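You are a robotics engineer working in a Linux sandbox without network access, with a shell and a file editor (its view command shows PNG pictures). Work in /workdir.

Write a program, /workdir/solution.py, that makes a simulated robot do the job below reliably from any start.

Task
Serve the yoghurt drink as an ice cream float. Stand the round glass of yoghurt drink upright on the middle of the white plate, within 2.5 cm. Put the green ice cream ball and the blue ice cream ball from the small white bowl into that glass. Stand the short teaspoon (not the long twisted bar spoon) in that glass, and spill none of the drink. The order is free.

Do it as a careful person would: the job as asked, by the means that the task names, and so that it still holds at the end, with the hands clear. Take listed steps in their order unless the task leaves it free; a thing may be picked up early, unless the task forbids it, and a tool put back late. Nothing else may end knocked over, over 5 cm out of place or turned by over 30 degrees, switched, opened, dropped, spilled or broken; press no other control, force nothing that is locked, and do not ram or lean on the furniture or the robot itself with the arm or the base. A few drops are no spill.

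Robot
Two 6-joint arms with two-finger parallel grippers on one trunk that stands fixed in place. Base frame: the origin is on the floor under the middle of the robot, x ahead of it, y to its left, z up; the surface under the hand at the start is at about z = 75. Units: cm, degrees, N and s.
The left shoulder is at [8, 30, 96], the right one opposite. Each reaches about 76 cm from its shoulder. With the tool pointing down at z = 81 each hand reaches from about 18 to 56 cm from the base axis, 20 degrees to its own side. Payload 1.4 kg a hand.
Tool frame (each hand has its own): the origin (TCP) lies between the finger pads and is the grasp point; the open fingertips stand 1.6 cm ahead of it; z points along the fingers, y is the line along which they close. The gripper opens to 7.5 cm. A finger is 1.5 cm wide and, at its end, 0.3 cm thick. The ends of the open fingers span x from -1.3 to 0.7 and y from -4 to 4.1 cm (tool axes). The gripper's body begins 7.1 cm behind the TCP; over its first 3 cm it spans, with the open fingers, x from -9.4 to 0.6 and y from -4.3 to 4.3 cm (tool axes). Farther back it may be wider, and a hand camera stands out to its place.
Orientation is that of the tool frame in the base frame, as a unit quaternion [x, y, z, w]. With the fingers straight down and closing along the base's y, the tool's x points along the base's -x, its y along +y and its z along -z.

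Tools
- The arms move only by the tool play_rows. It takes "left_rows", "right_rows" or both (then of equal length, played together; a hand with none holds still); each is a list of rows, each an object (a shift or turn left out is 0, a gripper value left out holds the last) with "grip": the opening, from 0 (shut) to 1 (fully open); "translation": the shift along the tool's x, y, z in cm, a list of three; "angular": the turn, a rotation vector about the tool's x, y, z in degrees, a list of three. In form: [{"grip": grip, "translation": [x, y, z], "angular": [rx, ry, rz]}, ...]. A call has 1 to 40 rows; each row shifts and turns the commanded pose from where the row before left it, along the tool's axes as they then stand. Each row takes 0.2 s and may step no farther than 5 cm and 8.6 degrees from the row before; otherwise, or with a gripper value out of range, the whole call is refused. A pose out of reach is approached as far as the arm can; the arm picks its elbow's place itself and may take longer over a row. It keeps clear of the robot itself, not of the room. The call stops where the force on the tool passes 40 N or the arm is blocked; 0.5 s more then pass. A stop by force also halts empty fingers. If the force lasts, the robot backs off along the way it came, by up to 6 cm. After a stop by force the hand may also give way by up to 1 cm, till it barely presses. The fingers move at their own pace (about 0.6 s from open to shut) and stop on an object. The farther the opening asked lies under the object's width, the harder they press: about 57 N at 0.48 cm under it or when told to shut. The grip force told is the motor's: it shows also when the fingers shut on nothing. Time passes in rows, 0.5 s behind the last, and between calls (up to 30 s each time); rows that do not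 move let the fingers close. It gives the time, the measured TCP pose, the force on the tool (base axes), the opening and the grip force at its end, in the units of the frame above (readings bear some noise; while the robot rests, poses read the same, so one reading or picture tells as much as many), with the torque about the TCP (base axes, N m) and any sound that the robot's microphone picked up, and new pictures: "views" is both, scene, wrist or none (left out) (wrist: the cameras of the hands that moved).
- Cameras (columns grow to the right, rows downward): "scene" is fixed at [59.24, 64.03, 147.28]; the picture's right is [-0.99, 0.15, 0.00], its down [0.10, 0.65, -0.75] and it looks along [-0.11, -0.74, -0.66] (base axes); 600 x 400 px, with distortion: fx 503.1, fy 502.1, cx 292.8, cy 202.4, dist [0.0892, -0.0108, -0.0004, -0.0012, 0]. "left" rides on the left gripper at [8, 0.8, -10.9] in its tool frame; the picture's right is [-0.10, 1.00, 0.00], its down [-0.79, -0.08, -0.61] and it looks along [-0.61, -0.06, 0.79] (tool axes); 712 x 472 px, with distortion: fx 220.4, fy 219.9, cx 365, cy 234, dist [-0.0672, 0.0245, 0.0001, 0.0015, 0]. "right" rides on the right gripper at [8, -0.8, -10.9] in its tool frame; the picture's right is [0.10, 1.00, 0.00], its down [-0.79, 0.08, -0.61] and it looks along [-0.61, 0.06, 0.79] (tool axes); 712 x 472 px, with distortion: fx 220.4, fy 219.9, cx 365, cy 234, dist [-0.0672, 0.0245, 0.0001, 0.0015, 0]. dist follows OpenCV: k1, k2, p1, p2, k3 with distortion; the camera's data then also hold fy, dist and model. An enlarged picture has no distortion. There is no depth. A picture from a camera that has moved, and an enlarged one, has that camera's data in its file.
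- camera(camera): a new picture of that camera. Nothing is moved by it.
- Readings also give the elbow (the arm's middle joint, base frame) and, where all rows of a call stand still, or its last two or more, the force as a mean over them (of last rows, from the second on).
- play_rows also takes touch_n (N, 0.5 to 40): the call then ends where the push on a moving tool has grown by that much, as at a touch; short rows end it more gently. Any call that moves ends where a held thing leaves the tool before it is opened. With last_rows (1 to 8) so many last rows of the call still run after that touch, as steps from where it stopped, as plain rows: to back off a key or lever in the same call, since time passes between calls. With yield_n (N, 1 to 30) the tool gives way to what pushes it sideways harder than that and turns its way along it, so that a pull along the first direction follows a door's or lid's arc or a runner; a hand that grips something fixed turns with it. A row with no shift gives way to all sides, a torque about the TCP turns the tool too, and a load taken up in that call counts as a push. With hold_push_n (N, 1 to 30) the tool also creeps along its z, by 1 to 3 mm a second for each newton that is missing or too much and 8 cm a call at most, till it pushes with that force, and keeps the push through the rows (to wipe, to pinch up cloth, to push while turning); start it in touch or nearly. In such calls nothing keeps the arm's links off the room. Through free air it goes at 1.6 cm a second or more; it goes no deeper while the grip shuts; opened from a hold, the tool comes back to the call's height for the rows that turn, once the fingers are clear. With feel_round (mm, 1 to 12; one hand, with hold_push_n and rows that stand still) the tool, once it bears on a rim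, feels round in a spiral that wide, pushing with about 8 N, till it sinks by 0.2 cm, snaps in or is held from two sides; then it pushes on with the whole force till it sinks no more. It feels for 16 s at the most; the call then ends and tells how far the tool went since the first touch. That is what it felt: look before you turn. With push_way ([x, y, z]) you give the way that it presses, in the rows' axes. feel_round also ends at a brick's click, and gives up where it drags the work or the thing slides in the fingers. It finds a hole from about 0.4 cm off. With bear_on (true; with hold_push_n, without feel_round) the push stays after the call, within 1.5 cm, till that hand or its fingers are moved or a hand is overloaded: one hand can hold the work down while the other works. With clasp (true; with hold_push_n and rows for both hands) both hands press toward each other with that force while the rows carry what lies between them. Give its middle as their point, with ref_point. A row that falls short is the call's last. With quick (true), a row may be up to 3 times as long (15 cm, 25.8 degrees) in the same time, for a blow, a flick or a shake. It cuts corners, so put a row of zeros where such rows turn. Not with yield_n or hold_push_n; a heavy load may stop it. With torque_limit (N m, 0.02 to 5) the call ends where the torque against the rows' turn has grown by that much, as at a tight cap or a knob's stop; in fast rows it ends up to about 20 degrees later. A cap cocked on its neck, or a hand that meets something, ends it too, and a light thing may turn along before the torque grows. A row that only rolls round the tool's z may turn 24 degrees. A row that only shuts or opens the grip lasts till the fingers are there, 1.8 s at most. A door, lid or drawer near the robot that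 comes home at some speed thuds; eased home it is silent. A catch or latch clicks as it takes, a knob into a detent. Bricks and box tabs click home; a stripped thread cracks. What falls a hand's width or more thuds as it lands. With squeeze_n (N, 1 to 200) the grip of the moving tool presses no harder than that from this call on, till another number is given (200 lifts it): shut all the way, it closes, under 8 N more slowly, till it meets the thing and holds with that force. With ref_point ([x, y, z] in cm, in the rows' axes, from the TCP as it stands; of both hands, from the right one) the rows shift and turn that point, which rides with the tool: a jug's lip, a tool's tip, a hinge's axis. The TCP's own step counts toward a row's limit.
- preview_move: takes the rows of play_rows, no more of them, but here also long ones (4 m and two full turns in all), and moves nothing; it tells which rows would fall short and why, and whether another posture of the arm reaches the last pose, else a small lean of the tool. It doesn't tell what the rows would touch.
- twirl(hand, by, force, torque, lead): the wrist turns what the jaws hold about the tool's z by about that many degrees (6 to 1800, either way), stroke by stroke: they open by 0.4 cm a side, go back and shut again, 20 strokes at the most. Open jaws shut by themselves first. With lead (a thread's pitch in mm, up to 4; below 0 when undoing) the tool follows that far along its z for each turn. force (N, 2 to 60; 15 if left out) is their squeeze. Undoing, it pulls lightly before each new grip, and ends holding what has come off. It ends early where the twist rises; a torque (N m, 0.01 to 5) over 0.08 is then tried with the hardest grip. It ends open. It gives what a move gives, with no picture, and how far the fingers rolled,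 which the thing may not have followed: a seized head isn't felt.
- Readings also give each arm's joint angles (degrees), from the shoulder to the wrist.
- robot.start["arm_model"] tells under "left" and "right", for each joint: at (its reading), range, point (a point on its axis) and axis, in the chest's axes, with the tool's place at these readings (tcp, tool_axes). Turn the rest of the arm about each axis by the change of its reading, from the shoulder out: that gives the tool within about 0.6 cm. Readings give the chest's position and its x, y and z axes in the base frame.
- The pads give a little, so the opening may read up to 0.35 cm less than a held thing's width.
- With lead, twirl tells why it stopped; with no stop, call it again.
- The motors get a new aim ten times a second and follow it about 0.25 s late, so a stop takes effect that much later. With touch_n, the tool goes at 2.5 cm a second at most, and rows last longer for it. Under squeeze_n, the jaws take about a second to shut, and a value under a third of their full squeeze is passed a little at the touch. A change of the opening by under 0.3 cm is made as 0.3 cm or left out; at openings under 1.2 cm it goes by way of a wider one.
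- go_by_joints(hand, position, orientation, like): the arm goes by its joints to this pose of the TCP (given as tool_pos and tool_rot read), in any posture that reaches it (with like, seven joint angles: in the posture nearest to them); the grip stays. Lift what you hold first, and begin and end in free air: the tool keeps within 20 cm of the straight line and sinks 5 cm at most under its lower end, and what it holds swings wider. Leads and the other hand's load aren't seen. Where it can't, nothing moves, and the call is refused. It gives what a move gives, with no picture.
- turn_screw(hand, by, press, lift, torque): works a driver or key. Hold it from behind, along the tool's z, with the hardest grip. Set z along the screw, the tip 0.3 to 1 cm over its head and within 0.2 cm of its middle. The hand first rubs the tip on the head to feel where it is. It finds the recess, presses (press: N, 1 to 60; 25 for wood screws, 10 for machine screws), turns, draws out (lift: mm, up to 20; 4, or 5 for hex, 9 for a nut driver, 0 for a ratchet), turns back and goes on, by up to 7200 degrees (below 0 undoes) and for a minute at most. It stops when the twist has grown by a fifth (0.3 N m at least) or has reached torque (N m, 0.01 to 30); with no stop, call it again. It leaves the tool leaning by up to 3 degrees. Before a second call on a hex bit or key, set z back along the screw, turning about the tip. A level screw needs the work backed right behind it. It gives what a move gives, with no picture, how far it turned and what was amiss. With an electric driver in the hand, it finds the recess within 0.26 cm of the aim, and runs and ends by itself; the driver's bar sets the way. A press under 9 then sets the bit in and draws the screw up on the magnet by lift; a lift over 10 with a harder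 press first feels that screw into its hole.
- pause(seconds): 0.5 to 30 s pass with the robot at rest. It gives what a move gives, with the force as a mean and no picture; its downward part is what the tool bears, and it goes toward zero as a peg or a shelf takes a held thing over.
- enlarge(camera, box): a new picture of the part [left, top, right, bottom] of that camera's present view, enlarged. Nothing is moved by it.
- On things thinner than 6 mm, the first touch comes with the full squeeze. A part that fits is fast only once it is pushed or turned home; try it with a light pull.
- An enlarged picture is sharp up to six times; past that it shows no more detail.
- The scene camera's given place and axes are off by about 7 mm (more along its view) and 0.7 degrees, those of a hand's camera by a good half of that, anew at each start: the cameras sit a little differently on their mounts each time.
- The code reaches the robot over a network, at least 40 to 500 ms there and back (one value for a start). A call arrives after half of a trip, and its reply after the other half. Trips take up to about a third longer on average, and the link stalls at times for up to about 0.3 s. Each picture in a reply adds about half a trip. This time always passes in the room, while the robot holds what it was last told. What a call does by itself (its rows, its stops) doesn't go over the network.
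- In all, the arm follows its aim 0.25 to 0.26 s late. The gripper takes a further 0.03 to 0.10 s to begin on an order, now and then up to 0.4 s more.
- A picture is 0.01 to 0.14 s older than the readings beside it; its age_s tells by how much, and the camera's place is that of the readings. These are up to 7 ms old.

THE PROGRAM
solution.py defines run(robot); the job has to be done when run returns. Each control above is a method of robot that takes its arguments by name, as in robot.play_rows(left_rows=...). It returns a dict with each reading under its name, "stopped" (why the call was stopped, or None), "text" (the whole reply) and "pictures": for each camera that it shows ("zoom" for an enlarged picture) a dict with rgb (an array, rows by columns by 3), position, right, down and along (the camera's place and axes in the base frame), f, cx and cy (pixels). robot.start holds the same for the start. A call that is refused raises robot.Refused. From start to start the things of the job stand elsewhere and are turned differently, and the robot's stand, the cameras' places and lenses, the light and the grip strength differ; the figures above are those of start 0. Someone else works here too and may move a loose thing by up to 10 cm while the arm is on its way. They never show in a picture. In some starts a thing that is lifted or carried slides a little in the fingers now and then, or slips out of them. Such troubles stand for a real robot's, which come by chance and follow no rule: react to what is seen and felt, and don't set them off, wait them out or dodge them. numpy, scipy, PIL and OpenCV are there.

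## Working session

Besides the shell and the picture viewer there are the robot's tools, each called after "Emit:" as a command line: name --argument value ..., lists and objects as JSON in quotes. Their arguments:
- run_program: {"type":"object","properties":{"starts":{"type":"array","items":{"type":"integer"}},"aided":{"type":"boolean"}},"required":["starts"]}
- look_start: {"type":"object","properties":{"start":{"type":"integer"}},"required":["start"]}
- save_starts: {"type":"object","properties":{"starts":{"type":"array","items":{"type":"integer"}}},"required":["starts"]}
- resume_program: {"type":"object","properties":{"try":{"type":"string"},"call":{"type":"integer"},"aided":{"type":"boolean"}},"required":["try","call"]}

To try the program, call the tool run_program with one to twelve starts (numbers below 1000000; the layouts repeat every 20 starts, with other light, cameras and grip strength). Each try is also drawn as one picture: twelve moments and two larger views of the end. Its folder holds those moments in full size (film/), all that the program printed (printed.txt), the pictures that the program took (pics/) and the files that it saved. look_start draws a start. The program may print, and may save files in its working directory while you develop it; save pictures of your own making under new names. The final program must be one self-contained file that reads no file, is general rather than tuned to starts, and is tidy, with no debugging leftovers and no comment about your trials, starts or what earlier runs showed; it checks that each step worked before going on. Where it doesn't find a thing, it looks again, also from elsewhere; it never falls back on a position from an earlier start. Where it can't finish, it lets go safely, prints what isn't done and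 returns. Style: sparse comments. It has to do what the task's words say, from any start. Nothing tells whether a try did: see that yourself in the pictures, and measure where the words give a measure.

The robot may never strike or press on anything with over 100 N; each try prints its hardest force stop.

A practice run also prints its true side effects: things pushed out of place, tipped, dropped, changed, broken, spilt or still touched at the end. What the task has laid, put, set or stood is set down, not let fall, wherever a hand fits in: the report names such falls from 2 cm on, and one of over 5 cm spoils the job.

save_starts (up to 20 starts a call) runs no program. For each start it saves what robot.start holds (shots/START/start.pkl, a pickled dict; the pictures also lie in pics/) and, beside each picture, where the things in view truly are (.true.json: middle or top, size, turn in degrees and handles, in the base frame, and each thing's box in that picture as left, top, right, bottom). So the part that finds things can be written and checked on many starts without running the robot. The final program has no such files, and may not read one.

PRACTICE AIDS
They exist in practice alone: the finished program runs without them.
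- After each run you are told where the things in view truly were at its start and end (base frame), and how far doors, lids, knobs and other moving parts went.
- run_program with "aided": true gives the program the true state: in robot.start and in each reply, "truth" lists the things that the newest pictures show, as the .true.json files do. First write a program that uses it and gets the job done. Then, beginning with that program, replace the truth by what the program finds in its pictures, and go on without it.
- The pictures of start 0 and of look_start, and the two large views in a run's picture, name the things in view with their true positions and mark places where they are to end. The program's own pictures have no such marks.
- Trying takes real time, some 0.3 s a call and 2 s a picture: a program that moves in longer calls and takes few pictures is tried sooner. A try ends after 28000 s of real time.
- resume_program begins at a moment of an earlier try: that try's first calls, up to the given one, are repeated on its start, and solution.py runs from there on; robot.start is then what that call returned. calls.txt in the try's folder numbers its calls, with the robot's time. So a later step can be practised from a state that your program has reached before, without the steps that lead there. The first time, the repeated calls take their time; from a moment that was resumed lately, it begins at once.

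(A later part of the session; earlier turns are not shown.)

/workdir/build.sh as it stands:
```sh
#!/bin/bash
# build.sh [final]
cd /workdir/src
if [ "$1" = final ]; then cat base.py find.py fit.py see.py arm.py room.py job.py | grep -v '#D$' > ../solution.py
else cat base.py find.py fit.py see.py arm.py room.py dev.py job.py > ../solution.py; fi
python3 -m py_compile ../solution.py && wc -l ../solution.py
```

```bash
cd /workdir && cat src/base.py src/arm.py src/room.py src/dev.py
```

```text
import copy
import itertools

import numpy as np
import cv2
from scipy.ndimage import distance_transform_edt
from scipy.spatial.transform import Rotation as Rot

UP = np.array([0.0, 0.0, 1.0])


def unit(v):
    v = np.asarray(v, float)
    return v / np.linalg.norm(v, axis=-1, keepdims=True)


def rotvec(v):
    return Rot.from_rotvec(v).as_matrix()


def logrot(R):
    return Rot.from_matrix(R).as_rotvec()


def tool_frame(yaw, pitch, roll=0.0):
    """Fingers down, pitched outward by pitch toward the heading yaw, then rolled about them."""
    down = np.diag([-1.0, 1.0, -1.0])
    return Rot.from_euler('ZY', [yaw, -pitch], degrees=True).as_matrix() @ down @ rotvec([0, 0, np.radians(roll)])


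class View:
    def __init__(self, pic):
        self.rgb = np.asarray(pic['rgb'])
        self.p = np.array(pic['position'], float)
        u, _, vt = np.linalg.svd(np.array([pic['right'], pic['down'], pic['along']], float).T)
        self.R = u @ vt
        self.K = np.array([[pic['f'], 0, pic['cx']], [0, pic.get('fy', pic['f']), pic['cy']], [0, 0, 1]], float)
        self.dist = np.array(pic.get('dist', np.zeros(5)), float)
        self.open = np.ones(self.rgb.shape[:2], bool)

    def project(self, pts):
        c = (np.asarray(pts, float) - self.p) @ self.R
        z = np.maximum(c[..., 2], 1e-3)
        x, y = c[..., 0] / z, c[..., 1] / z
        k1, k2, p1, p2, k3 = self.dist
        r2 = x * x + y * y
        g = 1 + r2 * (k1 + r2 * (k2 + r2 * k3))
        xd = x * g + 2 * p1 * x * y + p2 * (r2 + 2 * x * x)
        yd = y * g + p1 * (r2 + 2 * y * y) + 2 * p2 * x * y
        return np.stack([self.K[0, 0] * xd + self.K[0, 2], self.K[1, 1] * yd + self.K[1, 2]], -1)

    def sees(self, pts, margin=0):
        c = (np.asarray(pts, float) - self.p) @ self.R
        px, (h, w) = self.project(pts), self.rgb.shape[:2]
        ahead = c[..., 2] > 0.35 * np.linalg.norm(c, axis=-1)
        inside = np.all((px >= margin) & (px <= np.array([w, h]) - 1 - margin), axis=-1)
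        return ahead & inside & self.open[px[..., 1].clip(0, h - 1).astype(int), px[..., 0].clip(0, w - 1).astype(int)]

    def rays(self, px):
        px = np.asarray(px, float)
        n = cv2.undistortPointsIter(px.reshape(-1, 1, 2), self.K, self.dist, None, None, (cv2.TERM_CRITERIA_COUNT, 20, 0))
        d = np.c_[n.reshape(-1, 2), np.ones(len(n))] @ self.R.T
        return unit(d).reshape(px.shape[:-1] + (3,))

    def on_plane(self, px, z):
        d = self.rays(px)
        return self.p + d * ((z - self.p[2]) / d[..., 2])[..., None]


class Kinematics:
    def __init__(self, model, chest_pos, chest_axes):
        C, c = np.array(chest_axes, float).T, np.array(chest_pos, float)
        self.live = [i for i, a in enumerate(model['axis']) if np.linalg.norm(a) > 0.5]
        self.at = np.array(model['at'])[self.live]
        self.range = np.array(model['range'])[self.live]
        self.point = np.array(model['point'])[self.live] @ C.T + c
        self.axis = unit(np.array(model['axis'])[self.live] @ C.T)
        self.tcp = C @ np.array(model['tcp']) + c
        u, _, vt = np.linalg.svd(C @ np.array(model['tool_axes']).T)
        self.R0 = u @ vt

    def forward(self, q):
        R, t = np.eye(3), np.zeros(3)
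        points, axes = [], []
        turns = rotvec(self.axis * np.radians(q - self.at)[:, None])
        for p, a, Q in zip(self.point, self.axis, turns):
            points.append(R @ p + t)
            axes.append(R @ a)
            t = t + R @ (p - Q @ p)
            R = R @ Q
        return R @ self.tcp + t, R @ self.R0, np.array(points), np.array(axes)

    def inverse(self, p, R, q0, margin=2.0):
        lo, hi = self.range[:, 0] + margin, self.range[:, 1] - margin
        q = np.clip(q0, lo, hi)
        for _ in range(40):
            pp, RR, pts, ax = self.forward(q)
            e = np.r_[p - pp, 20 * logrot(R @ RR.T)]
            if np.linalg.norm(e) < 0.02:
                break
            J = np.r_[np.cross(ax, pp - pts).T, 20 * ax.T]
            dq = np.degrees(np.linalg.solve(J.T @ J + 1.0 * np.eye(len(q)), J.T @ e))
            q = np.clip(q + dq * min(1, 25 / np.abs(dq).max()), lo, hi)
        return q, float(np.linalg.norm(e))


FOLDED = np.array([0, 5, 88, 80, 90, 0.0])
OPEN = 7.5
WIDTHS = {'glass': (5.5, 7.35), 'green': (1.0, 2.9), 'blue': (1.0, 2.9), 'spoon': (0.09, 2.9)}
TITLES = {'glass': 'the glass', 'green': 'the green ball', 'blue': 'the blue ball', 'spoon': 'the teaspoon', 'plate': 'the plate', 'bowl': 'the bowl'}


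class Trouble(Exception):
    """An attempt did not work out; the step may be tried again."""


def heading(v):
    return np.degrees(np.arctan2(v[1], v[0]))


def flat(v):
    return np.array([v[0], v[1], 0.0])


def eased(count):
    s = np.arange(1, count + 1) / count
    return 0.5 * s + 0.25 * (1 - np.cos(np.pi * s))


class Arm:
    """aim is the commanded pose; p and R are the pose as read, which trails it."""

    def __init__(self, robot, side):
        start = robot.start
        self.robot, self.side = robot, side
        self.kin = Kinematics(start['arm_model'][side], start['chest position'], start['chest axes'])
        self.base, self.parked, self.held, self.took = self.kin.point[0], False, None, None
        self.read(start)
        self.aim, self.aim_R = self.p, self.R
        view = View(start['pictures'][side])
        self.mount = {'p': self.R.T @ (view.p - self.p), 'R': self.R.T @ view.R, 'error': np.zeros(4), 'score': 0.0}
        self.calibrate(start['pictures'][side])

    def read(self, reply):
        self.p = np.array(reply[self.side + '_tool_pos'], float)
        self.R = Rot.from_quat(reply[self.side + '_tool_rot']).as_matrix()
        self.q = np.array(reply[self.side + '_joint angles'], float)[self.kin.live]
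        self.width = reply[self.side + '_gripper_width']

    def calibrate(self, pic):
        error, score = Look(pic, dict(self.mount, error=np.zeros(4)), self.width).mount_error()
        if score > max(self.mount['score'], 0.4):
            self.mount.update(error=error, score=score)

    def look(self):
        pic = self.robot.camera(camera=self.side)['pictures'][self.side]
        if self.width > OPEN - 0.1 and self.mount['score'] < 0.85:
            self.calibrate(pic)
        return Look(pic, self.mount, self.width)

    def play(self, poses, grip=None, **options):
        rows, p, R = [], self.aim, self.aim_R
        for p1, R1 in poses:
            rows.append({'translation': (R.T @ (p1 - p)).tolist(), 'angular': np.degrees(logrot(R.T @ R1)).tolist()})
            p, R = p1, R1
        if grip is not None:
            rows[0]['grip'] = min(grip / OPEN, 1.0)
        self.parked = False
        for i in range(0, len(rows), 40):
            try:
                reply = self.robot.play_rows(**{self.side + '_rows': rows[i:i + 40]}, **options)
            except self.robot.Refused as refusal:
                raise self.halt(f'was refused a move: {refusal}')
            self.read(reply)
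            log_move(self, reply, p, R, len(rows))  #D
            if reply['stopped']:
                raise self.halt(f'stopped: {reply["stopped"]}')
            if self.held and not self.holds(self.held):
                raise self.halt('lost its load')
        self.aim, self.aim_R = p, R
        if 'out of reach' in reply['text'] and self.held != 'glass':
            if np.linalg.norm(p - self.p) > 2.5 or np.linalg.norm(logrot(R.T @ self.R)) > 0.15:
                raise self.halt('fell short')
            self.aim, self.aim_R = self.p, self.R

    def halt(self, why):
        self.read(self.robot.pause(seconds=1.0))
        self.aim, self.aim_R = self.p, self.R
        return Trouble(f'the {self.side} arm {why}')

    def holds(self, name):
        return WIDTHS[name][0] < self.width < WIDTHS[name][1]

    def seize(self, name, squeeze):
        self.grip(0, wait=5, squeeze_n=squeeze)
        if not self.holds(name):
            raise Trouble(f'{TITLES[name]} was missed')
        self.held, self.took = name, (self.p, self.R)

    def release(self, by):
        self.held = None
        self.grip(self.width + by, wait=3)

    def rise(self, height=13.0):
        if self.p[2] < TABLE + height - 1:
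            self.shift((TABLE + height - self.p[2]) * UP, step=1.0)

    def grip(self, width, wait=0, **options):
        self.play([(self.aim, self.aim_R)] * (1 + wait), grip=width, **options)

    def shift(self, by, R=None, step=1.5, turn=4.0, **options):
        w = np.zeros(3) if R is None else logrot(self.aim_R.T @ R)
        count = max(1, int(np.ceil(max(np.linalg.norm(by) / step, np.degrees(np.linalg.norm(w)) / turn))))
        self.play([(self.aim + np.asarray(by) * s, self.aim_R @ rotvec(w * s)) for s in eased(count)], **options)

    def reach(self, p, step=1.5, within=0.15, slack=1.7):
        """Goes straight till the reading is at p, without winding the command up by more than slack."""
        self.shift(p - self.p, step=step)
        for _ in range(3):
            if np.linalg.norm(p - self.p) < within or np.linalg.norm(self.aim + p - 2 * self.p) > slack:
                break
            self.shift(p - self.p, step=step)

    def lower(self, xy, lowest, step=0.4):
        """Goes down over xy till the hand no longer follows (True) or is at lowest."""
        stalls, moving = 0, False
        for _ in range(int((self.p[2] - lowest) / step) + 8):
            before = self.p[2]
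            self.shift(np.r_[np.clip(0.6 * (xy[:2] - self.p[:2]), -0.4, 0.4), -step], step=0.3)
            followed = before - self.p[2] > 0.4 * step
            moving, stalls = moving or followed, 0 if followed else stalls + 1
            if stalls >= (2 if moving else 5):
                return True
            if self.p[2] < lowest:
                break
        return False

    def solve(self, p, R):
        """Joint angles for a pose, or None."""
        turn = heading(p - 20 * R[:, 2] - self.base) * self.kin.axis[0, 2]
        seeds = [np.array([turn, 30, 90, 20, 90, roll]) for roll in (-80, 0, 80)]
        seed = max(seeds, key=lambda q: np.trace(self.kin.forward(q)[1].T @ R))
        q, miss = self.kin.inverse(p, R, seed, margin=4.0)
        return q if miss < 0.1 else None

    def joints(self):
        return self.kin.inverse(self.aim, self.aim_R, self.q, margin=0.0)[0]

    def path(self, q0, q1, arch, step):
        def poses(shares):
            return [self.kin.forward(q0 + (q1 - q0) * s - np.array([0, arch, 0, 0, 0, 0]) * np.sin(np.pi * s) ** 0.7)[:2] for s in shares]
        fine = poses(np.linspace(0, 1, 25).clip(0, 0.9999))
        size = max(max(np.linalg.norm(a[0] - b[0]) / step, np.degrees(np.linalg.norm(logrot(a[1].T @ b[1]))) / 5.2) for a, b in zip(fine, fine[1:]))
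        return poses(eased(int(24 * size) + 1).clip(0, 1 - 1e-9))

    def swing(self, q, body, step=3.0, **options):
        """Goes by the joints, arching the way till body (tool-frame points) stays above the things on the counter."""
        if self.parked:
            self.fold(q[0])
        if np.linalg.norm(self.aim - self.p) > 2:
            self.aim, self.aim_R = self.p, self.R
        for arch in (0, 5, 10, 15, 20):
            poses = self.path(self.joints(), q, arch, step)
            heights = [(p + body @ R.T)[:, 2].min() for p, R in poses]
            if min(heights) >= min(TABLE + 12, heights[0] - 0.3, heights[-1] - 0.3):
                break
        self.play(poses, **options)

    def fold(self, turn=None):
        q = self.joints()
        folded = np.r_[q[0], FOLDED[1:]]
        if np.abs(q - folded).max() > 12:
            self.parked = False
            self.swing(folded, hand_points(self.width))
        if turn is not None and abs(turn - q[0]) > 2:
            self.play(self.path(self.joints(), np.r_[turn, FOLDED[1:]], 0, 3.0))
        self.parked = False

    def park(self):
        if not self.parked:
            self.fold(-50)
            self.parked = True


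CLUTTER_H = 11.0
PROFILES = {
    'plate': np.array([[0, PLATE_FLOOR], [4.3, PLATE_FLOOR], [PLATE_R - 0.2, PLATE_H], [PLATE_R, PLATE_H]]),
    'bowl': np.array([[0, BOWL_FLOOR], [3.2, BOWL_FLOOR], [3.7, 1.3], [4.5, 2.3], [5.1, 3.5], [BOWL_R - 0.35, BOWL_H], [BOWL_R, BOWL_H]]),
    'glass': np.array([[0, DRINK_H], [2.9, DRINK_H], [2.95, 9.2], [3.3, 9.2], [4.1, 4.0]]),
    'ball': np.array([[0, BALL_R], [0.6, 1.05], [1.05, 0.6], [BALL_R, 0]])}


def box_points(x, y, z):
    return np.stack(np.meshgrid(x, y, z), -1).reshape(-1, 3)


def hand_points(width):
    """Points on the fingers, the gripper's body, the camera and the wrist, in the tool frame."""
    depth = np.array([0, 0.4, 0.8, 1.3, 1.8, 2.3, 2.9, 3.5, 4.2, 5, 6, 7.7])
    thick = np.interp(depth, [0, 2.7, 7.7], [0.25, 0.7, 2.6])
    fingers = [np.c_[0.65 - part * (1.25 + 0.85 * depth), side * (width / 2 + thick), 1.6 - depth] for part in (0, 0.5, 1) for side in (1, -1)]
    return np.vstack(fingers + [box_points(np.linspace(-9.4, 0.6, 5), np.linspace(-4.4, 4.4, 5), [-7.1, -10]),
                                box_points([-8, -1], [-3.5, 3.5], [-14, -19, -24, -28]),
                                box_points([7, 8.7, 10.4], [-2.2, 0, 2.2], [-10.2, -13.4]), box_points([1, 4], [-1.5, 1.5], [-13, -16])])


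def glass_points():
    return np.vstack([circle(z, r, 16)[:, :3] for z, r in ((0, 2.9), (0.8, 3.7), (3, 4.15), (6, 3.8), (9.3, 3.4))])


def spoon_points(centre, way):
    side = np.cross(UP, way)
    return np.vstack([centre + np.linspace(-7, 7, 12)[:, None] * way, centre + 4.8 * way + 1.45 * side, centre + 4.8 * way - 1.45 * side])


def distance_table(profile):
    r, z = np.meshgrid(np.arange(0, 25, 0.05), np.arange(-5, 25, 0.05), indexing='ij')
    inside = z < np.interp(r, *profile.T, right=-9)
    return 0.05 * (distance_transform_edt(~inside) - distance_transform_edt(inside))


class Room:
    """Where things were last seen, and how far points are from them."""

    def __init__(self):
        self.at = {}
        self.tables = {kind: distance_table(profile) for kind, profile in PROFILES.items()}
        self.clutter = None

    def ground(self, p):
        tops = [self.at[n][2] + np.interp(np.linalg.norm(flat(p - self.at[n])), *PROFILES[n].T, right=-9) for n in ('plate', 'bowl') if n in self.at]
        return max(tops + [TABLE])

    def gap(self, pts, name):
        d, table = pts - self.at[name], self.tables[name if name in PROFILES else 'ball']
        i, j = np.hypot(d[..., 0], d[..., 1]) / 0.05, (d[..., 2] + 5) / 0.05
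        return table[i.clip(0, table.shape[0] - 1).astype(int), j.clip(0, table.shape[1] - 1).astype(int)].min(-1)

    def clearance(self, pts, skip=()):
        """The least distance of each set of points from the robot's platform and the things."""
        gaps = [np.linalg.norm(pts - pts.clip(*PLATFORM), axis=-1).min(-1) - 0.5]
        gaps += [self.gap(pts, name) for name in self.at if name not in skip]
        if self.clutter is not None and 'clutter' not in skip:
            plan, distance = self.clutter
            i, j = (((pts[..., k] - a[0]) / plan.cell).clip(0, len(a) - 1).astype(int) for k, a in enumerate((plan.x, plan.y)))
            gaps.append(np.maximum(distance[i, j], pts[..., 2] - TABLE - CLUTTER_H).min(-1))
        return np.min(gaps, axis=0)

    def map_clutter(self, look, centre, way):
        """Takes whatever is neither bare counter nor known round the spoon for a tall thing."""
        plan = Plan.around(look, centre, 20, 0.25)
        img, seen = plan.layer(TABLE)
        busy = (plan.plain(img) < 0.4) & seen & (plan.x[:, None] > PLATFORM[1, 0] + 3)
        for spot in spoon_points(centre, way):
            busy &= plan.distance(spot) > 2.0
        for name, radius, height in (('plate', PLATE_R, PLATE_H), ('bowl', BOWL_R, BOWL_H), ('glass', 4, 9.2)):
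            for z in np.linspace(0, height, 4) if name in self.at else ():
                spot, scale = look.on_plane(look.project(self.at[name] + z * UP), TABLE), (look.p[2] - TABLE) / max(look.p[2] - TABLE - z, 3)
                busy &= plan.distance(spot) > radius * scale + 2.5
        busy = cv2.morphologyEx(busy.astype(np.uint8), cv2.MORPH_CLOSE, np.ones((5, 5), np.uint8))
        busy = cv2.morphologyEx(busy, cv2.MORPH_OPEN, cv2.getStructuringElement(cv2.MORPH_ELLIPSE, (19, 19)), borderValue=0)
        self.clutter = (plan, distance_transform_edt(busy == 0) * plan.cell) if busy.any() else None


import time, pickle
np.set_printoptions(precision=2, suppress=True, linewidth=200)
TRUTH, SPY, FITS = {}, [], []
NAMES = {'plate': 'side plate', 'bowl': 'small bowl', 'glass': 'round glass', 'spoon': 'teaspoon', 'green': 'green ice cream ball', 'blue': 'blue ice cream ball'}
MOVES = open('moves.txt', 'w')


class Spy:
    def __init__(self, robot):
        self.robot, self.start, self.Refused, self.n, self.t, self.spent = robot, robot.start, robot.Refused, 0, 0, {}
        self.t0 = time.time()
        self.note(robot.start)
        SPY.append(self)

    def note(self, r):
        for t in r.get('truth', []):
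            TRUTH[t['name']] = t
        self.t = r.get('time', self.t)
        return r

    def __getattr__(self, name):
        def call(**kw):
            t0 = time.time()
            r = self.note(getattr(self.robot, name)(**kw))
            self.n += 1
            a = self.spent.setdefault(name, [0, 0]); a[0] += 1; a[1] += time.time() - t0
            return r
        return call

    def done(self):
        log('spent', {k: (v[0], round(v[1])) for k, v in self.spent.items()}, round(time.time() - self.t0))


def log(*a):
    line = f'[{SPY[0].n} {SPY[0].t:.0f}s] ' + ' '.join(str(x) for x in a)
    MOVES.write(line + '\n'); MOVES.flush()
    if a[0] in ('spent',):
        print(line)


def rel(name, p):
    t = TRUTH.get(NAMES[name])
    if not t:
        return ''
    c = np.array(t['centre'], float)
    if name not in ('green', 'blue'):
        c[2] = t['foot_top_z'][0]
    return 'd=' + str(np.array(p) - c[:len(p)])


def log_truth(name):
    t = TRUTH.get(NAMES[name])
    if t:
        log('   TRUE', name, t['centre'], 'yaw', t['yaw'], 'tilt', t['tilt'], t['foot_top_z'])


def log_move(arm, r, p, R, n):
    extra = [l[:160] for l in r['text'].split('\n') if not l.startswith(('time', 'left_', 'right_', 'chest')) and 'allow a turn' not in l]
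    MOVES.write(f"    . {SPY[0].n} {arm.side[0]} n={n} p={arm.p} lag={arm.p - p} {np.degrees(logrot(arm.R @ R.T)).round(1)} F={r[arm.side + '_wrist_force']} w={arm.width} {r[arm.side + '_finger_force']} {r['stopped'] or ''} {extra or ''}\n")


def keep(look, **kw):
    FITS.append(dict(n=SPY[0].n, tcp=look.tcp, tool=look.tool, p=look.p, R=look.R, width=look.width, open=np.packbits(look.open), truth={k: TRUTH.get(v) for k, v in NAMES.items()}, **kw))
    pickle.dump(FITS, open('fits.pkl', 'wb'))


def log_fit(look, name, foot, tilt, score, value=None):
    log('fit', name, foot, 'tilt', np.degrees(tilt).round(1), 'score', round(score, 2), '' if value is None else round(value, 2), rel(name, foot), 'tcp', look.tcp)
    keep(look, name=name, foot=foot, tilt=tilt, score=score, px=look.debug[0][0][look.debug[0][3]])


def log_spoon(look, c, h, score):
    t = TRUTH.get('teaspoon')
    log('fit spoon', c, round(h), 'score', round(score, 2), rel('spoon', c), round((h - t['yaw'] + 180) % 360 - 180) if t else '', 'tcp', look.tcp)
    keep(look, name='spoon', foot=c, tilt=(0, 0), heading=h, score=score, px=look.project(spoon_points(c + 0.7 * UP, rotvec(np.radians(h) * UP)[:, 0])))
```

```bash
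cd /workdir && cat src/find.py src/fit.py src/see.py
```

```text
TABLE = 75.0
PLATFORM = np.array([[-30, -43, 0], [16, 43, 84]])
PLATE_R, PLATE_H, PLATE_FLOOR = 8.42, 1.9, 0.6
BOWL_R, BOWL_H, BOWL_FLOOR = 5.8, 4.6, 0.5
BALL_R = 1.2
GLASS_Z = np.array([0, 0.3, 0.8, 1.5, 2.2, 3, 4, 5, 6, 7, 8, 8.8])
GLASS_R = np.array([2.66, 3.22, 3.6, 3.88, 3.99, 4.03, 4.0, 3.88, 3.68, 3.45, 3.22, 3.08])
RIM_R, RIM_H, DRINK_R, DRINK_H = 3.1, 9.05, 3.8, 3.2
SPOON_L = 14.0


def channels(rgb):
    """Log brightness, yellowness and greenness."""
    r, g, b = np.log(rgb.astype(np.float32) + 12).transpose(2, 0, 1)
    return np.dstack([(r + g + b) / 3, (r + g) / 2 - b, g - (r + b) / 2])


def blur(img, sigma):
    return cv2.GaussianBlur(img, (0, 0), sigma)


def correlate(img, kernel):
    return cv2.filter2D(img.astype(np.float32), -1, kernel.astype(np.float32), borderType=cv2.BORDER_CONSTANT)


class Plan:
    """A picture resampled onto level planes; rows run along x, columns along y."""

    def __init__(self, view, xs=(12, 90), ys=(-55, 60), cell=0.2):
        self.view, self.cell = view, cell
        self.x, self.y = np.arange(*xs, cell), np.arange(*ys, cell)
        self.source = channels(view.rgb)
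        centre = np.array([self.x.mean(), self.y.mean(), TABLE])
        per_cell = view.K[0, 0] * cell / np.linalg.norm(centre - view.p)
        if per_cell > 1.5:
            self.source = blur(self.source, 0.4 * per_cell)

    @classmethod
    def around(cls, view, centre, reach, cell):
        return cls(view, (centre[0] - reach, centre[0] + reach), (centre[1] - reach, centre[1] + reach), cell)

    def distance(self, centre):
        return np.hypot(self.x[:, None] - centre[0], self.y - centre[1])

    def layer(self, z):
        pts = np.stack(np.broadcast_arrays(self.x[:, None], self.y[None], z), -1)
        px = self.view.project(pts).astype(np.float32)
        img = cv2.remap(self.source, px[..., 0], px[..., 1], cv2.INTER_LINEAR, borderMode=cv2.BORDER_REPLICATE)
        eye = self.view.p
        overhead = pts + (eye - pts) * np.clip((PLATFORM[1, 2] - z) / (eye[2] - z), 0, 1)
        hidden = (np.minimum(pts[..., 0] + 1, overhead[..., 0]) < PLATFORM[1, 0]) & (np.abs(pts[..., 1]) < PLATFORM[1, 1])
        return img, self.view.sees(pts, 2) & ~hidden

    def offsets(self, reach):
        a = np.arange(-np.ceil(reach / self.cell), np.ceil(reach / self.cell) + 1) * self.cell
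        return np.meshgrid(a, a, indexing='ij')

    def ring(self, z, radius, floor=0.012):
        """How well the edges round each place follow a level circle: 1 at most."""
        img, seen = self.layer(z)
        g = blur(img[..., 0], 0.8)
        gx, gy = cv2.Sobel(g, -1, 0, 1) / 8, cv2.Sobel(g, -1, 1, 0) / 8
        norm = seen / (blur(gx * gx + gy * gy, 1.0) + floor ** 2)
        dx, dy = self.offsets(radius + 1)
        k = np.exp(-0.5 * ((np.hypot(dx, dy) - radius) / (0.8 * self.cell)) ** 2)
        k, a = k / k.sum(), 2 * np.arctan2(dy, dx)
        return correlate((gx * gx - gy * gy) * norm, k * np.cos(a)) + correlate(2 * gx * gy * norm, k * np.sin(a))

    def disc(self, img, outer, inner=-1.0):
        r = np.hypot(*self.offsets(outer))
        k = (r <= outer) & (r > inner)
        return correlate(img, k / k.sum())

    def peaks(self, score, count=3, apart=4.0):
        score, out = score.copy(), []
        for _ in range(count):
            i, j = np.unravel_index(score.argmax(), score.shape)
            out.append((float(score[i, j]), np.array([self.x[i], self.y[j]])))
            score[self.distance(out[-1][1]) < apart] = -np.inf
        return out

    def table_colour(self):
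        img, seen = self.layer(TABLE)
        return np.median(img[seen] if seen.any() else self.source.reshape(-1, 3), axis=0)

    def plate(self):
        return self.ring(TABLE + PLATE_H, PLATE_R)

    def bowl(self):
        img, _ = self.layer(TABLE + BOWL_H)
        return self.ring(TABLE + BOWL_H, BOWL_R - 0.1) * np.minimum(self.disc(self.plain(img), BOWL_R - 0.8) / 0.3, 1)

    def glass(self, foot=TABLE):
        ref = self.table_colour()
        img, seen = self.layer(foot + DRINK_H)
        d = img - ref
        drink = np.clip(np.maximum(d[..., 1] / 0.2, (img[..., 0] - 5.35) / 0.1), 0, 1) * (d[..., 0] > -0.3) * (d[..., 1] < 0.6) * seen
        fill = self.disc(drink, DRINK_R - 0.5)
        return fill * (self.ring(foot + RIM_H, RIM_R) + self.ring(foot + DRINK_H, DRINK_R)).clip(0)

    def plain(self, img):
        """How much each place looks like bare counter or white china."""
        d = img - self.table_colour()
        gx, gy = np.gradient(blur(img[..., 0], 0.2 / self.cell), self.cell)
        odd = (d[..., 0] / 0.7) ** 4 + (d[..., 1] / 0.16) ** 2 + (d[..., 2] / 0.08) ** 2 + (gx * gx + gy * gy) / 0.35 ** 2
        return np.exp(-odd)

    def tint(self, colour, z):
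        img, seen = self.layer(z)
        d = img - self.table_colour()
        cold, warm = d[..., 2] - d[..., 1] / 2, d[..., 1] + 2 * d[..., 2] / 3
        tint = np.minimum(cold / 0.06, warm / 0.2) if colour == 'green' else np.minimum(cold / 0.15, -d[..., 1] / 0.15)
        return tint.clip(0, 1) * seen

    def ball(self, colour, z):
        img, tint = self.layer(z)[0], self.tint(colour, z)
        spot = self.disc(tint, BALL_R - 0.2) - 1.5 * self.disc(tint, BALL_R + 1.6, BALL_R + 0.7)
        return spot * np.minimum(self.disc(self.plain(img), BALL_R + 3, BALL_R + 0.7) / 0.5, 1)

    def spoon(self, z=TABLE, headings=range(0, 360, 6)):
        """Score and heading (handle to bowl) of a teaspoon with its middle at each place."""
        img, seen = self.layer(z + 0.7)
        level = (img[..., 0] * 40).astype(np.uint8)
        ground = cv2.medianBlur(level, 2 * int(3.5 / self.cell) + 1) / 40
        tint = np.linalg.norm(img[..., 1:] - self.table_colour()[1:], axis=-1)
        mark, plain = np.tanh((np.hypot(img[..., 0] - ground, tint) / 0.2) ** 2) * seen, np.where(seen, self.plain(img), 0.75)
        for score, centre in self.peaks(self.plate(), 1):
            if score > 0.6:
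                mark *= np.where(np.abs(self.distance(centre) - PLATE_R) < 1.0, 0.5, 1)
        dx, dy = self.offsets(SPOON_L / 2 + 3)
        best, heading = np.full(seen.shape, -1.0), np.zeros(seen.shape)

        def mean(img, part):
            return correlate(img, part / part.sum())
        for h in headings:
            c, s = np.cos(np.radians(h)), np.sin(np.radians(h))
            u, v = dx * c + dy * s, dy * c - dx * s
            oval, off, handle = np.hypot((u - 4.8) / 2.15, v / 1.45), np.abs(v), (u > -6.6) & (u < 1.8)
            neck, grip = mean(mark, handle & (u > -2) & (off < 0.22)), mean(mark, handle & (u < -2) & (off < 0.3))
            flank = np.maximum(*(mean(mark, handle & (side * v > 0.8) & (side * v < 1.6)) for side in (1, -1)))
            beyond = np.maximum(*(mean(mark, (side * u > 7.7) & (side * u < 10) & (off < 0.4)) for side in (1, -1)))
            cup = mean(mark, oval < 0.9) - mean(mark, (oval > 1.3) & (oval < 1.8))
            score = cup.clip(0) ** 0.4 * ((neck - flank).clip(0) * (grip - flank).clip(0) * (grip - 0.7 * beyond).clip(0)) ** 0.2
            score *= np.minimum(mean(plain, (np.abs(u) < 9.5) & (off < 3.5) & (oval > 1.5) & ((off > 1.3) | (u < -8))) / 0.75, 1)
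            heading[score > best], best = h, np.maximum(best, score)
        return best, heading


def linear(rgb):
    """Brightness, yellowness and greenness as parts of the picture's usual brightness."""
    r, g, b = rgb.astype(np.float32).transpose(2, 0, 1) / max(np.percentile(rgb[::4, ::4], 75), 60)
    return np.dstack([(r + g + b) / 3, (r + g) / 2 - b, g - (r + b) / 2]).astype(np.float32)


def sample(img, px):
    px = px.astype(np.float32)
    return np.vstack([cv2.remap(img, px[i:i + 30000], None, cv2.INTER_LINEAR, borderMode=cv2.BORDER_REPLICATE) for i in range(0, len(px), 30000)])


def snap(sharp, soft, px, normal, sign, reach, floor):
    """The strongest step across each outline point that is no soft shadow: its place and its weight (0 to 1).

    sign holds the expected change of each channel along the normal; all zeros takes any step."""
    steps = np.linspace(-reach, reach, 2 * int(np.ceil(2 * reach)) + 1)
    along = np.stack([-normal[:, 1], normal[:, 0]], -1)
    line = px[:, None] + normal[:, None] * steps[None, :, None]

    def rise(img, shifts):
        slope = np.gradient(sum(sample(img, line + k * along[:, None]) for k in shifts) / len(shifts), steps, axis=1)
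        return np.where(sign.any(axis=1)[:, None], np.einsum('nsc,nc->ns', slope, sign), np.linalg.norm(slope, axis=2)).clip(0)
    gain = (rise(sharp, (-3, -1.5, 0, 1.5, 3)) - rise(soft, (0,))).clip(0) * (1 - 0.4 * (steps / reach) ** 2)
    k = gain[:, 1:-1].argmax(1) + 1
    lo, top, hi = (gain[np.arange(len(px)), k + i] for i in (-1, 0, 1))
    shift = steps[k] + (steps[1] - steps[0]) * np.clip(0.5 * (lo - hi) / np.minimum(lo - 2 * top + hi, -1e-9), -1, 1)
    return px + normal * shift[:, None], top ** 2 / (top ** 2 + floor ** 2) * (top >= np.maximum(lo, hi))


def fit_outline(view, outline, x0, mean, spread, reaches, floor=0.007, near=1.0):
    """Moves the parameters till outline(x) -> (pixels, normals, signs, visible) lies on the picture's edges.

    Gives the parameters and the share of the visible outline that found its edge."""
    x = np.array(x0, float)
    for reach in reaches:
        sigma = max(0.8, reach / 6)
        px, normal, sign, seen = outline(x)
        if seen.sum() < 12:
            return x, 0.0
        edge, weight = snap(view.smoothed(sigma), view.smoothed(2 * sigma + 2.5), px, normal, sign, reach, floor / np.sqrt(sigma))
        weight, scale = weight * seen, max(near * 0.7, reach / 4)
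        for _ in range(4):
            miss = ((outline(x)[0] - edge) * normal).sum(1)
            J = np.array([((outline(x + d)[0] - edge) * normal).sum(1) - miss for d in np.diag(spread * 0.01)]).T / 0.01
            w = weight / (1 + (miss / scale) ** 2) ** 2 / scale ** 2 * 0.15
            x = x - spread * np.linalg.solve(J.T @ (J * w[:, None]) + np.eye(len(x)), J.T @ (w * miss) + (x - mean) / spread)
    miss = ((outline(x)[0] - edge) * normal).sum(1)
    return x, float((weight * np.exp(-0.5 * (miss / near) ** 2)).sum() / seen.sum())


def trace(view, pts, tangent, outward):
    """Pixels of outline points and their normals, on the side that outward points to."""
    px = view.project(pts)
    t = unit(view.project(pts + 0.02 * tangent) - px + 1e-9)
    normal = np.stack([t[:, 1], -t[:, 0]], -1)
    side = ((view.project(pts + 0.02 * outward) - px) * normal).sum(1)
    return px, normal * np.where(side < 0, -1, 1)[:, None]


ANY, DARK, YELLOW = (0.0, 0.0, 0.0), (1.0, 0.0, 0.0), (0.0, -1.5, 0.0)
FINGER_EDGE = np.array([[.65, 1.85, -4], [.65, .68, -1.1], [.65, .22, 1.5], [.65, .13, 1.6], [.65, 0, 1.6], [-.6, 0, 1.6], [-1.7, 0, .4]])
FINGER_HULL = np.array([[.65, 0, 1.6], [.65, .25, 1.6], [-.6, 0, 1.6], [.65, 2.7, -6.1], [-7, 0, -6.1], [-7, 2.7, -6.1], [.65, 0, -7.1]])
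BODY_HULL = np.array([[x, y, z] for x in (0.7, -9.4) for y in (-4.6, 4.6) for z in (-6.6, -10)] + [[-3, y, -15] for y in (-4, 4)])


def circle(z, r, count, sign=ANY):
    a = 2 * np.pi * (np.arange(count) + 0.5) / count
    out = np.c_[np.cos(a), np.sin(a), 0 * a]
    return np.hstack([out * r + z * UP, np.cross(UP, out), out, np.tile(sign, (count, 1)), np.ones((count, 1))])


def contour(eye, z, inset, sign):
    """Where the line of sight grazes the glass."""
    r = np.interp(z, GLASS_Z, GLASS_R) - inset
    slope = (np.interp(z + 0.2, GLASS_Z, GLASS_R) - np.interp(z - 0.2, GLASS_Z, GLASS_R)) / 0.4
    c = (r + slope * (eye[2] - z)) / np.hypot(*eye[:2])
    rows = []
    for side in (1, -1):
        a = np.arctan2(eye[1], eye[0]) + side * np.arccos(c.clip(-1, 1))
        pts, normal = np.c_[r * np.cos(a), r * np.sin(a), z], np.c_[np.cos(a), np.sin(a), -slope]
        rows.append(np.c_[pts, unit(np.cross(normal, pts - eye)), unit(normal), np.tile(sign, (len(z), 1)), np.abs(c) < 0.98])
    return np.vstack(rows)


# An outline's rows hold: place, tangent, outward direction, the step expected there, and whether it shows.
def glass_outline(eye):
    level = circle(DRINK_H, DRINK_R, 72)
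    level[level[:, 6:8] @ eye[:2] < DRINK_R, 9:12] = YELLOW
    return np.vstack([level, circle(RIM_H, RIM_R - 0.15, 32), circle(RIM_H, RIM_R + 0.15, 40),
                      contour(eye, 0.55 + 2.5 * np.linspace(0, 1, 24) ** 1.5, 0.08, YELLOW),
                      contour(eye, np.linspace(3.6, 8.6, 16), 0.03, ANY)])


def plate_outline(eye):
    return np.vstack([circle(PLATE_H, PLATE_R, 200), circle(PLATE_H - 0.6, PLATE_R - 0.9, 60)])


def bowl_outline(eye):
    return np.vstack([circle(BOWL_H, BOWL_R, 100), circle(BOWL_H, BOWL_R - 0.3, 100), circle(BOWL_FLOOR, 3.3, 40)])


def ball_outline(colour):
    def outline(eye):
        rows = circle(0, BALL_R - 0.07, 60, (0, -1, -1.5) if colour == 'green' else (0, 1.5, 0))
        facing = Rot.align_vectors([unit(eye)], [UP])[0].as_matrix()
        rows[:, :9] = (rows[:, :9].reshape(-1, 3, 3) @ facing.T).reshape(-1, 9)
        return rows
    return outline


class Look(View):
    """A hand camera's picture, with the tool's pose and the part of it that the hand leaves open."""

    def __init__(self, pic, mount, width):
        super().__init__(pic)
        self.tool = self.R @ mount['R'].T
        self.tcp, self.width = self.p - self.tool @ mount['p'], width
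        self.remount(mount['error'])
        self.blurs = {}
        cover = np.zeros(self.rgb.shape[:2], np.uint8)
        for hull in ((FINGER_HULL + [0, width / 2, 0]), (FINGER_HULL + [0, width / 2, 0]) * [1, -1, 1], BODY_HULL):
            cv2.fillConvexPoly(cover, cv2.convexHull(self.project(self.tcp + hull @ self.tool.T).astype(np.int32)), 1)
        self.open = cv2.dilate(cover, np.ones((7, 7), np.uint8)) == 0

    def smoothed(self, sigma):
        if sigma not in self.blurs:
            self.blurs[sigma] = blur(linear(self.rgb), sigma)
        return self.blurs[sigma]

    def hiding(self, pts):
        look = copy.copy(self)
        cover = cv2.fillConvexPoly(np.zeros(self.open.shape, np.uint8), cv2.convexHull(self.project(pts).clip(-2000, 2000).astype(np.int32)), 1)
        look.open = self.open & (cover == 0)
        return look

    def remount(self, error):
        self.p, self.R = self.p + self.tool @ error[:3], self.R @ rotvec([0, 0, error[3]])
        return self

    def tilted(self, tilt):
        look, turn = copy.copy(self), rotvec([*tilt, 0])
        look.p, look.R, look.tool = self.tcp + turn @ (self.p - self.tcp), turn @ self.R, turn @ self.tool
        return look

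    def mount_error(self):
        """How the camera sits off its mount, from where the fingers show."""
        steps = [np.linspace(a, b, max(2, int(np.linalg.norm(b - a) / 0.12)), endpoint=False) for a, b in zip(FINGER_EDGE, FINGER_EDGE[1:])]
        edge = np.vstack(steps) + [0, self.width / 2, 0]
        mid, along = (edge[1:] + edge[:-1]) / 2, unit(edge[1:] - edge[:-1])
        pts, tangent = (np.vstack([a, a * [1, -1, 1]]) @ self.tool.T for a in (mid, along))
        side = np.repeat([1, -1], len(mid))[:, None]

        def outline(x):
            look = copy.copy(self).remount(x)
            px = look.project(self.tcp + pts)
            t = unit(look.project(self.tcp + pts + 0.02 * tangent) - px)
            return px, np.c_[-t[:, 1], t[:, 0]] * side, np.tile(DARK, (len(px), 1)), np.ones(len(px), bool)
        return fit_outline(self, outline, np.zeros(4), np.zeros(4), np.array([.4, .4, .5, .01]), (14, 10, 6, 4, 3), floor=0.028)

    def seeds(self, shape, mean, spread, count):
        """The likeliest of many random poses, by the edges near their outlines."""
        x = mean + spread * np.random.default_rng(0).normal(size=(count, 5))
        rows = shape(self.tilted(mean[3:]).p - mean[:3])
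        rows = rows[rows[:, 12] > 0][::3]
        turn = rotvec(np.c_[x[:, 3:], np.zeros(count)])
        pts = self.tcp + (x[:, None, :3] + rows[:, :3] - self.tcp) @ turn
        px, seen = self.project(pts), self.sees(pts, 3)
        t = unit(self.project(pts + 0.02 * rows[:, 3:6]) - px + 1e-9)
        normal = np.stack([t[..., 1], -t[..., 0]], -1)
        normal *= np.sign(((self.project(pts + 0.02 * rows[:, 6:9]) - px) * normal).sum(-1))[..., None]
        gy, gx = np.gradient(self.smoothed(1.0)[..., 0])
        norm = 1 / (blur(gx * gx + gy * gy, 3.0) + 0.006 ** 2)
        lines = blur(np.dstack([(gx * gx - gy * gy) * norm, 2 * gx * gy * norm]), 2.5)
        down, across = (sample(g, px) for g in np.gradient(self.smoothed(3.0), axis=(0, 1)))
        nx, ny = normal[..., 0], normal[..., 1]
        c, s = np.moveaxis(sample(lines, px), -1, 0)
        step = ((across * nx[..., None] + down * ny[..., None]) * rows[:, 9:12]).sum(-1)
        hit = np.where(rows[:, 9:12].any(axis=1), np.tanh(step / 0.018), c * (nx * nx - ny * ny) + s * 2 * nx * ny)
        score = (hit * seen).sum(1) / (seen.sum(1) + 0.25 * len(rows)) - 0.004 * (((x - mean) / spread) ** 2).sum(1)
        return x[np.argsort(-score)[:5]]

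    def measure(self, shape, foot, reach, tilt=(0, 0), height=0.8, lean=4.0):
        """Fits a round thing near foot, and the hand's unread tilt with it. Gives foot, tilt and the fit's score."""
        mean = np.r_[foot, tilt]
        spread = np.array([reach, reach, height, np.radians(lean), np.radians(lean)])

        def outline(x):
            look = self.tilted(x[3:])
            rows = shape(look.p - x[:3])
            pts = rows[:, :3] + x[:3]
            return *trace(look, pts, rows[:, 3:6], rows[:, 6:9]), rows[:, 9:12], look.sees(pts, 4) & (rows[:, 12] > 0)
        fits = [fit_outline(self, outline, x, mean, spread, (12, 8, 5, 3, 2.5)) for x in self.seeds(shape, mean, spread, int(3000 + 700 * reach ** 2))]
        x, score = max(((x, score - 0.01 * max((((x - mean) / spread) ** 2).sum() - 6, 0)) for x, score in fits), key=lambda fit: fit[1])
        self.debug = outline(x), fits  #D
        return x[:3], x[3:], score

    def afloat(self, colour, foot):
        """How clearly a ball shows on the drink."""
        plan = Plan.around(self, foot, 14, 0.1)
        return float(plan.disc(plan.tint(colour, foot[2] + DRINK_H + 0.4), 0.7)[plan.distance(foot) < 2.9].max())

    def handle(self, foot):
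        """How clearly a thin rod rises out of the glass."""
        rng, z = np.random.default_rng(0), np.linspace(6.0, 13.0, 29)
        a, r = rng.uniform(0, 2 * np.pi, (2, 6000)), np.sqrt(rng.uniform(size=(2, 6000))) * [[2.6], [3.1]]
        low, high = np.stack([r * np.cos(a), r * np.sin(a), 0 * r + [[DRINK_H], [RIM_H]]], -1) + foot
        pts = low[:, None] + (high - low)[:, None] * ((z - DRINK_H) / (RIM_H - DRINK_H))[:, None]
        px, seen, img = self.project(pts), self.sees(pts, 6), self.smoothed(0.8)
        t = unit(px[:, -1] - px[:, 0])
        normal, middle = np.c_[t[:, 1], -t[:, 0]][:, None], sample(img, px)
        left, right = (middle - sample(img, px + side * normal) for side in (4.5, -4.5))
        ridge = np.tanh(np.sqrt((left * right).sum(-1).clip(0)) / 0.07) * seen
        share = [ridge[:, part].sum(1) / np.maximum(seen[:, part].sum(1), 0.7 * part.sum()) for part in (z < RIM_H, z > RIM_H + 0.5)]
        return float((np.minimum(share[0] + 0.2, share[1]) * (np.linalg.norm(px[:, -1] - px[:, 0], axis=1) > 25)).max())
```

```bash
cd /workdir && sed -n 282,345p src/job.py && ./build.sh && cat tools/util.py && cat tools/show.py && ls runs | tail -20
```

```text
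        raise Trouble('it did not come to its place')

    def place_from_scene(self, name):
        plan = Plan(self.scene())
        value, xy = plan.peaks(getattr(plan, name)(), 1)[0]
        spot = np.r_[xy, self.room.at[name][2]] - self.scene_error
        if value < 0.4 or apart(spot, self.room.at[name]) < 2:
            raise Trouble(f'{TITLES[name]} does not show')
        self.room.at[name] = spot

    def set_glass_down(self, glass, spot):
        """Aims short by the arm's sideways sag, which springs back as the glass is set down."""
        arm, yaw = glass.arm, heading(glass.arm.R[:, 2])
        goal = spot - glass.upright(yaw)[1] + 0.8 * flat(arm.p - arm.aim).clip(-1, 1)
        self.step_glass(glass, flat(goal - arm.p), yaw, 0.5)
        touched = arm.lower(goal, goal[2] - 1.5)
        log('set down', touched, arm.p - goal)  #D
        if not touched or arm.p[2] > goal[2] + 1.5:
            raise Trouble('it did not come to stand')
        self.room.at['glass'] = spot
        self.release_glass(arm)

    def place_glass(self):
        if 'plate' not in self.room.at:
            self.find('plate')
        glass = self.grasp_glass()
        self.deliver(glass.arm, lambda: self.carry_glass(glass, True), lambda: self.carry_glass(glass, False))
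        if 'glass' not in self.room.at:
            self.room.at['glass'] = self.last_seen.get('glass', glass.origin)
            glass.arm.release(OPEN)

    def face_glass(self, arm, reach, leeway):
        """Measures the glass from a hand that brings something."""
        foot = self.room.at['glass']
        look = self.measure(arm.look(), 'glass', (reach, 5.0))
        if not look:
            arm.rise(24 if arm.held == 'spoon' else 15)
            self.find('glass')
        if not look or apart(self.room.at['glass'], foot) > leeway:
            raise Trouble('the glass has moved')
        return look

    # The balls

    def spot_ball(self, look, colour, near, reach, height=0.1):
        """Measures a ball near a place; height tells how well its level is known."""
        self.room.at.pop(colour, None)
        plan = Plan.around(look, near, reach + 5, 0.1 if reach < 8 else 0.15)
        score = plan.ball(colour, near[2]) * (plan.distance(near) < reach)
        if 'glass' in self.room.at:
            score *= plan.distance(look.on_plane(look.project(self.room.at['glass'] + DRINK_H * UP), near[2])) > DRINK_R
        value, xy = plan.peaks(score, 1)[0]
        centre, _, score = look.measure(ball_outline(colour), np.r_[xy, near[2]], 0.2 + height, height=height, lean=0.01)
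        log_fit(look, colour, centre, (0, 0), score, value)  #D
        if value > 0.15 and score > 0.4:
            self.room.at[colour] = centre
        return colour in self.room.at

    def spot_balls_in_bowl(self, look):
        for colour in BALLS:
            self.spot_ball(look, colour, self.room.at['bowl'] + (BOWL_FLOOR + BALL_R) * UP, 4.0)

    def find_ball(self, colour):
        """Tells whether it lies in the bowl."""
1447 ../solution.py
import sys,json,pickle,glob,os
sys.path.insert(0,'/workdir/src')
import numpy as np,cv2
from PIL import Image
from base import *
np.set_printoptions(precision=2,suppress=True,linewidth=180)
def loadpic(f):
    f=f[:-4] if f.endswith('.png') else f
    d=json.load(open(f+'.json')); d['rgb']=np.array(Image.open(f+'.png').convert('RGB')); return d
def load(f): return View(loadpic(f))
def draw(im,px,col=(255,0,0),s=1,closed=False):
    px=(np.asarray(px)+0.5)*s-0.5
    cv2.polylines(im,[np.round(px*16).astype(np.int32).reshape(-1,1,2)],closed,col,1,cv2.LINE_AA,4)
def dots(im,px,col=(255,0,0),s=1,r=1):
    for p in np.asarray(px).reshape(-1,2):
        p=(p+0.5)*s-0.5
        if np.all(np.abs(p)<1e5): cv2.circle(im,(int(round(p[0])),int(round(p[1]))),r,col,-1)
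def big(im,s): return cv2.resize(im,None,fx=s,fy=s,interpolation=cv2.INTER_CUBIC)
def save(im,f='/tmp/a.png'): Image.fromarray(im).save(f)
def circ(c,r,n=90):
    a=np.linspace(0,2*np.pi,n); return np.c_[c[0]+r*np.cos(a),c[1]+r*np.sin(a),np.full(n,c[2])]
def mods(*names):
    G=globals()
    for n in names: exec(compile(open(f'/workdir/src/{n}.py').read(),f'/workdir/src/{n}.py','exec'),G)
    sys._getframe(1).f_globals.update({k:v for k,v in G.items() if not k.startswith('__')})
def truth(s):
    T={}
    for c in ('scene','left','right'):
        for t in json.load(open(f'/workdir/shots/{s}/pics/000_{c}.true.json'))['things']: T.setdefault(t['name'],t)
    return T
def pics_of(run):
    d=glob.glob(f'/workdir/runs/{run}')[0]
    ns=[int(l.split()[0].rstrip(':.')) for l in open(d+'/calls.txt') if l[:1].strip().isdigit() or l.strip()[:1].isdigit() if 'camera' in l]
    fs=sorted(f for f in glob.glob(d+'/pics/*.png') if not os.path.basename(f).startswith('000'))
    return dict(zip(ns,fs))
def look_of(run,n):
    run=run.replace('_','_start') if 'start' not in run else run
    F=[f for f in pickle.load(open(f'/workdir/runs/{run}/fits.pkl','rb')) if f['n']==n]; f=F[0]
    L=Look.__new__(Look); View.__init__(L,loadpic(pics_of(run)[n]))
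    L.p,L.R,L.tool,L.tcp,L.width=f['p'],f['R'],f['tool'],f['tcp'],f['width']
    L.blurs={}
    L.open=np.unpackbits(f['open'])[:472*712].reshape(472,712).astype(bool)
    return L,F
# show.py cols scale run:n,n,n ...   (draws fit outlines)
import sys; sys.path.insert(0,'/workdir/tools')
from util import *
cols,sc=int(sys.argv[1]),float(sys.argv[2]); ims=[]
for a in sys.argv[3:]:
    run,ns=a.split(':'); run=run.replace('_','_start'); P=pics_of(run)
    try: F=pickle.load(open(f'/workdir/runs/{run}/fits.pkl','rb'))
    except Exception: F=[]
    for n in ns.split(','):
        raw=n.endswith('r'); n=int(n.rstrip('r'))
        im=np.array(Image.open(P[n]).convert('RGB')); im=cv2.resize(im,None,fx=sc,fy=sc,interpolation=cv2.INTER_AREA if sc<1 else cv2.INTER_CUBIC)
        for f in F:
            if f['n']==n and not raw: dots(im,f['px'][::2 if len(f['px'])>40 else 1],(255,0,0) if f['score']>0.45 else (0,0,255),s=sc,r=1)
        c=np.zeros((int(472*sc),int(712*sc),3),np.uint8); h,w=min(im.shape[0],c.shape[0]),min(im.shape[1],c.shape[1]); c[:h,:w]=im[:h,:w]
        cv2.putText(c,f'{run[:3]}/{run[9:]} #{n}',(4,14),0,0.45,(255,255,0),1); ims.append(c)
while len(ims)%cols: ims.append(ims[0]*0)
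save(np.vstack([np.hstack(ims[i:i+cols]) for i in range(0,len(ims),cols)]))
002_start2
003_start2
004_start3
005_start2
006_start18
007_start18
010_start17
010_start3
010_start4
```

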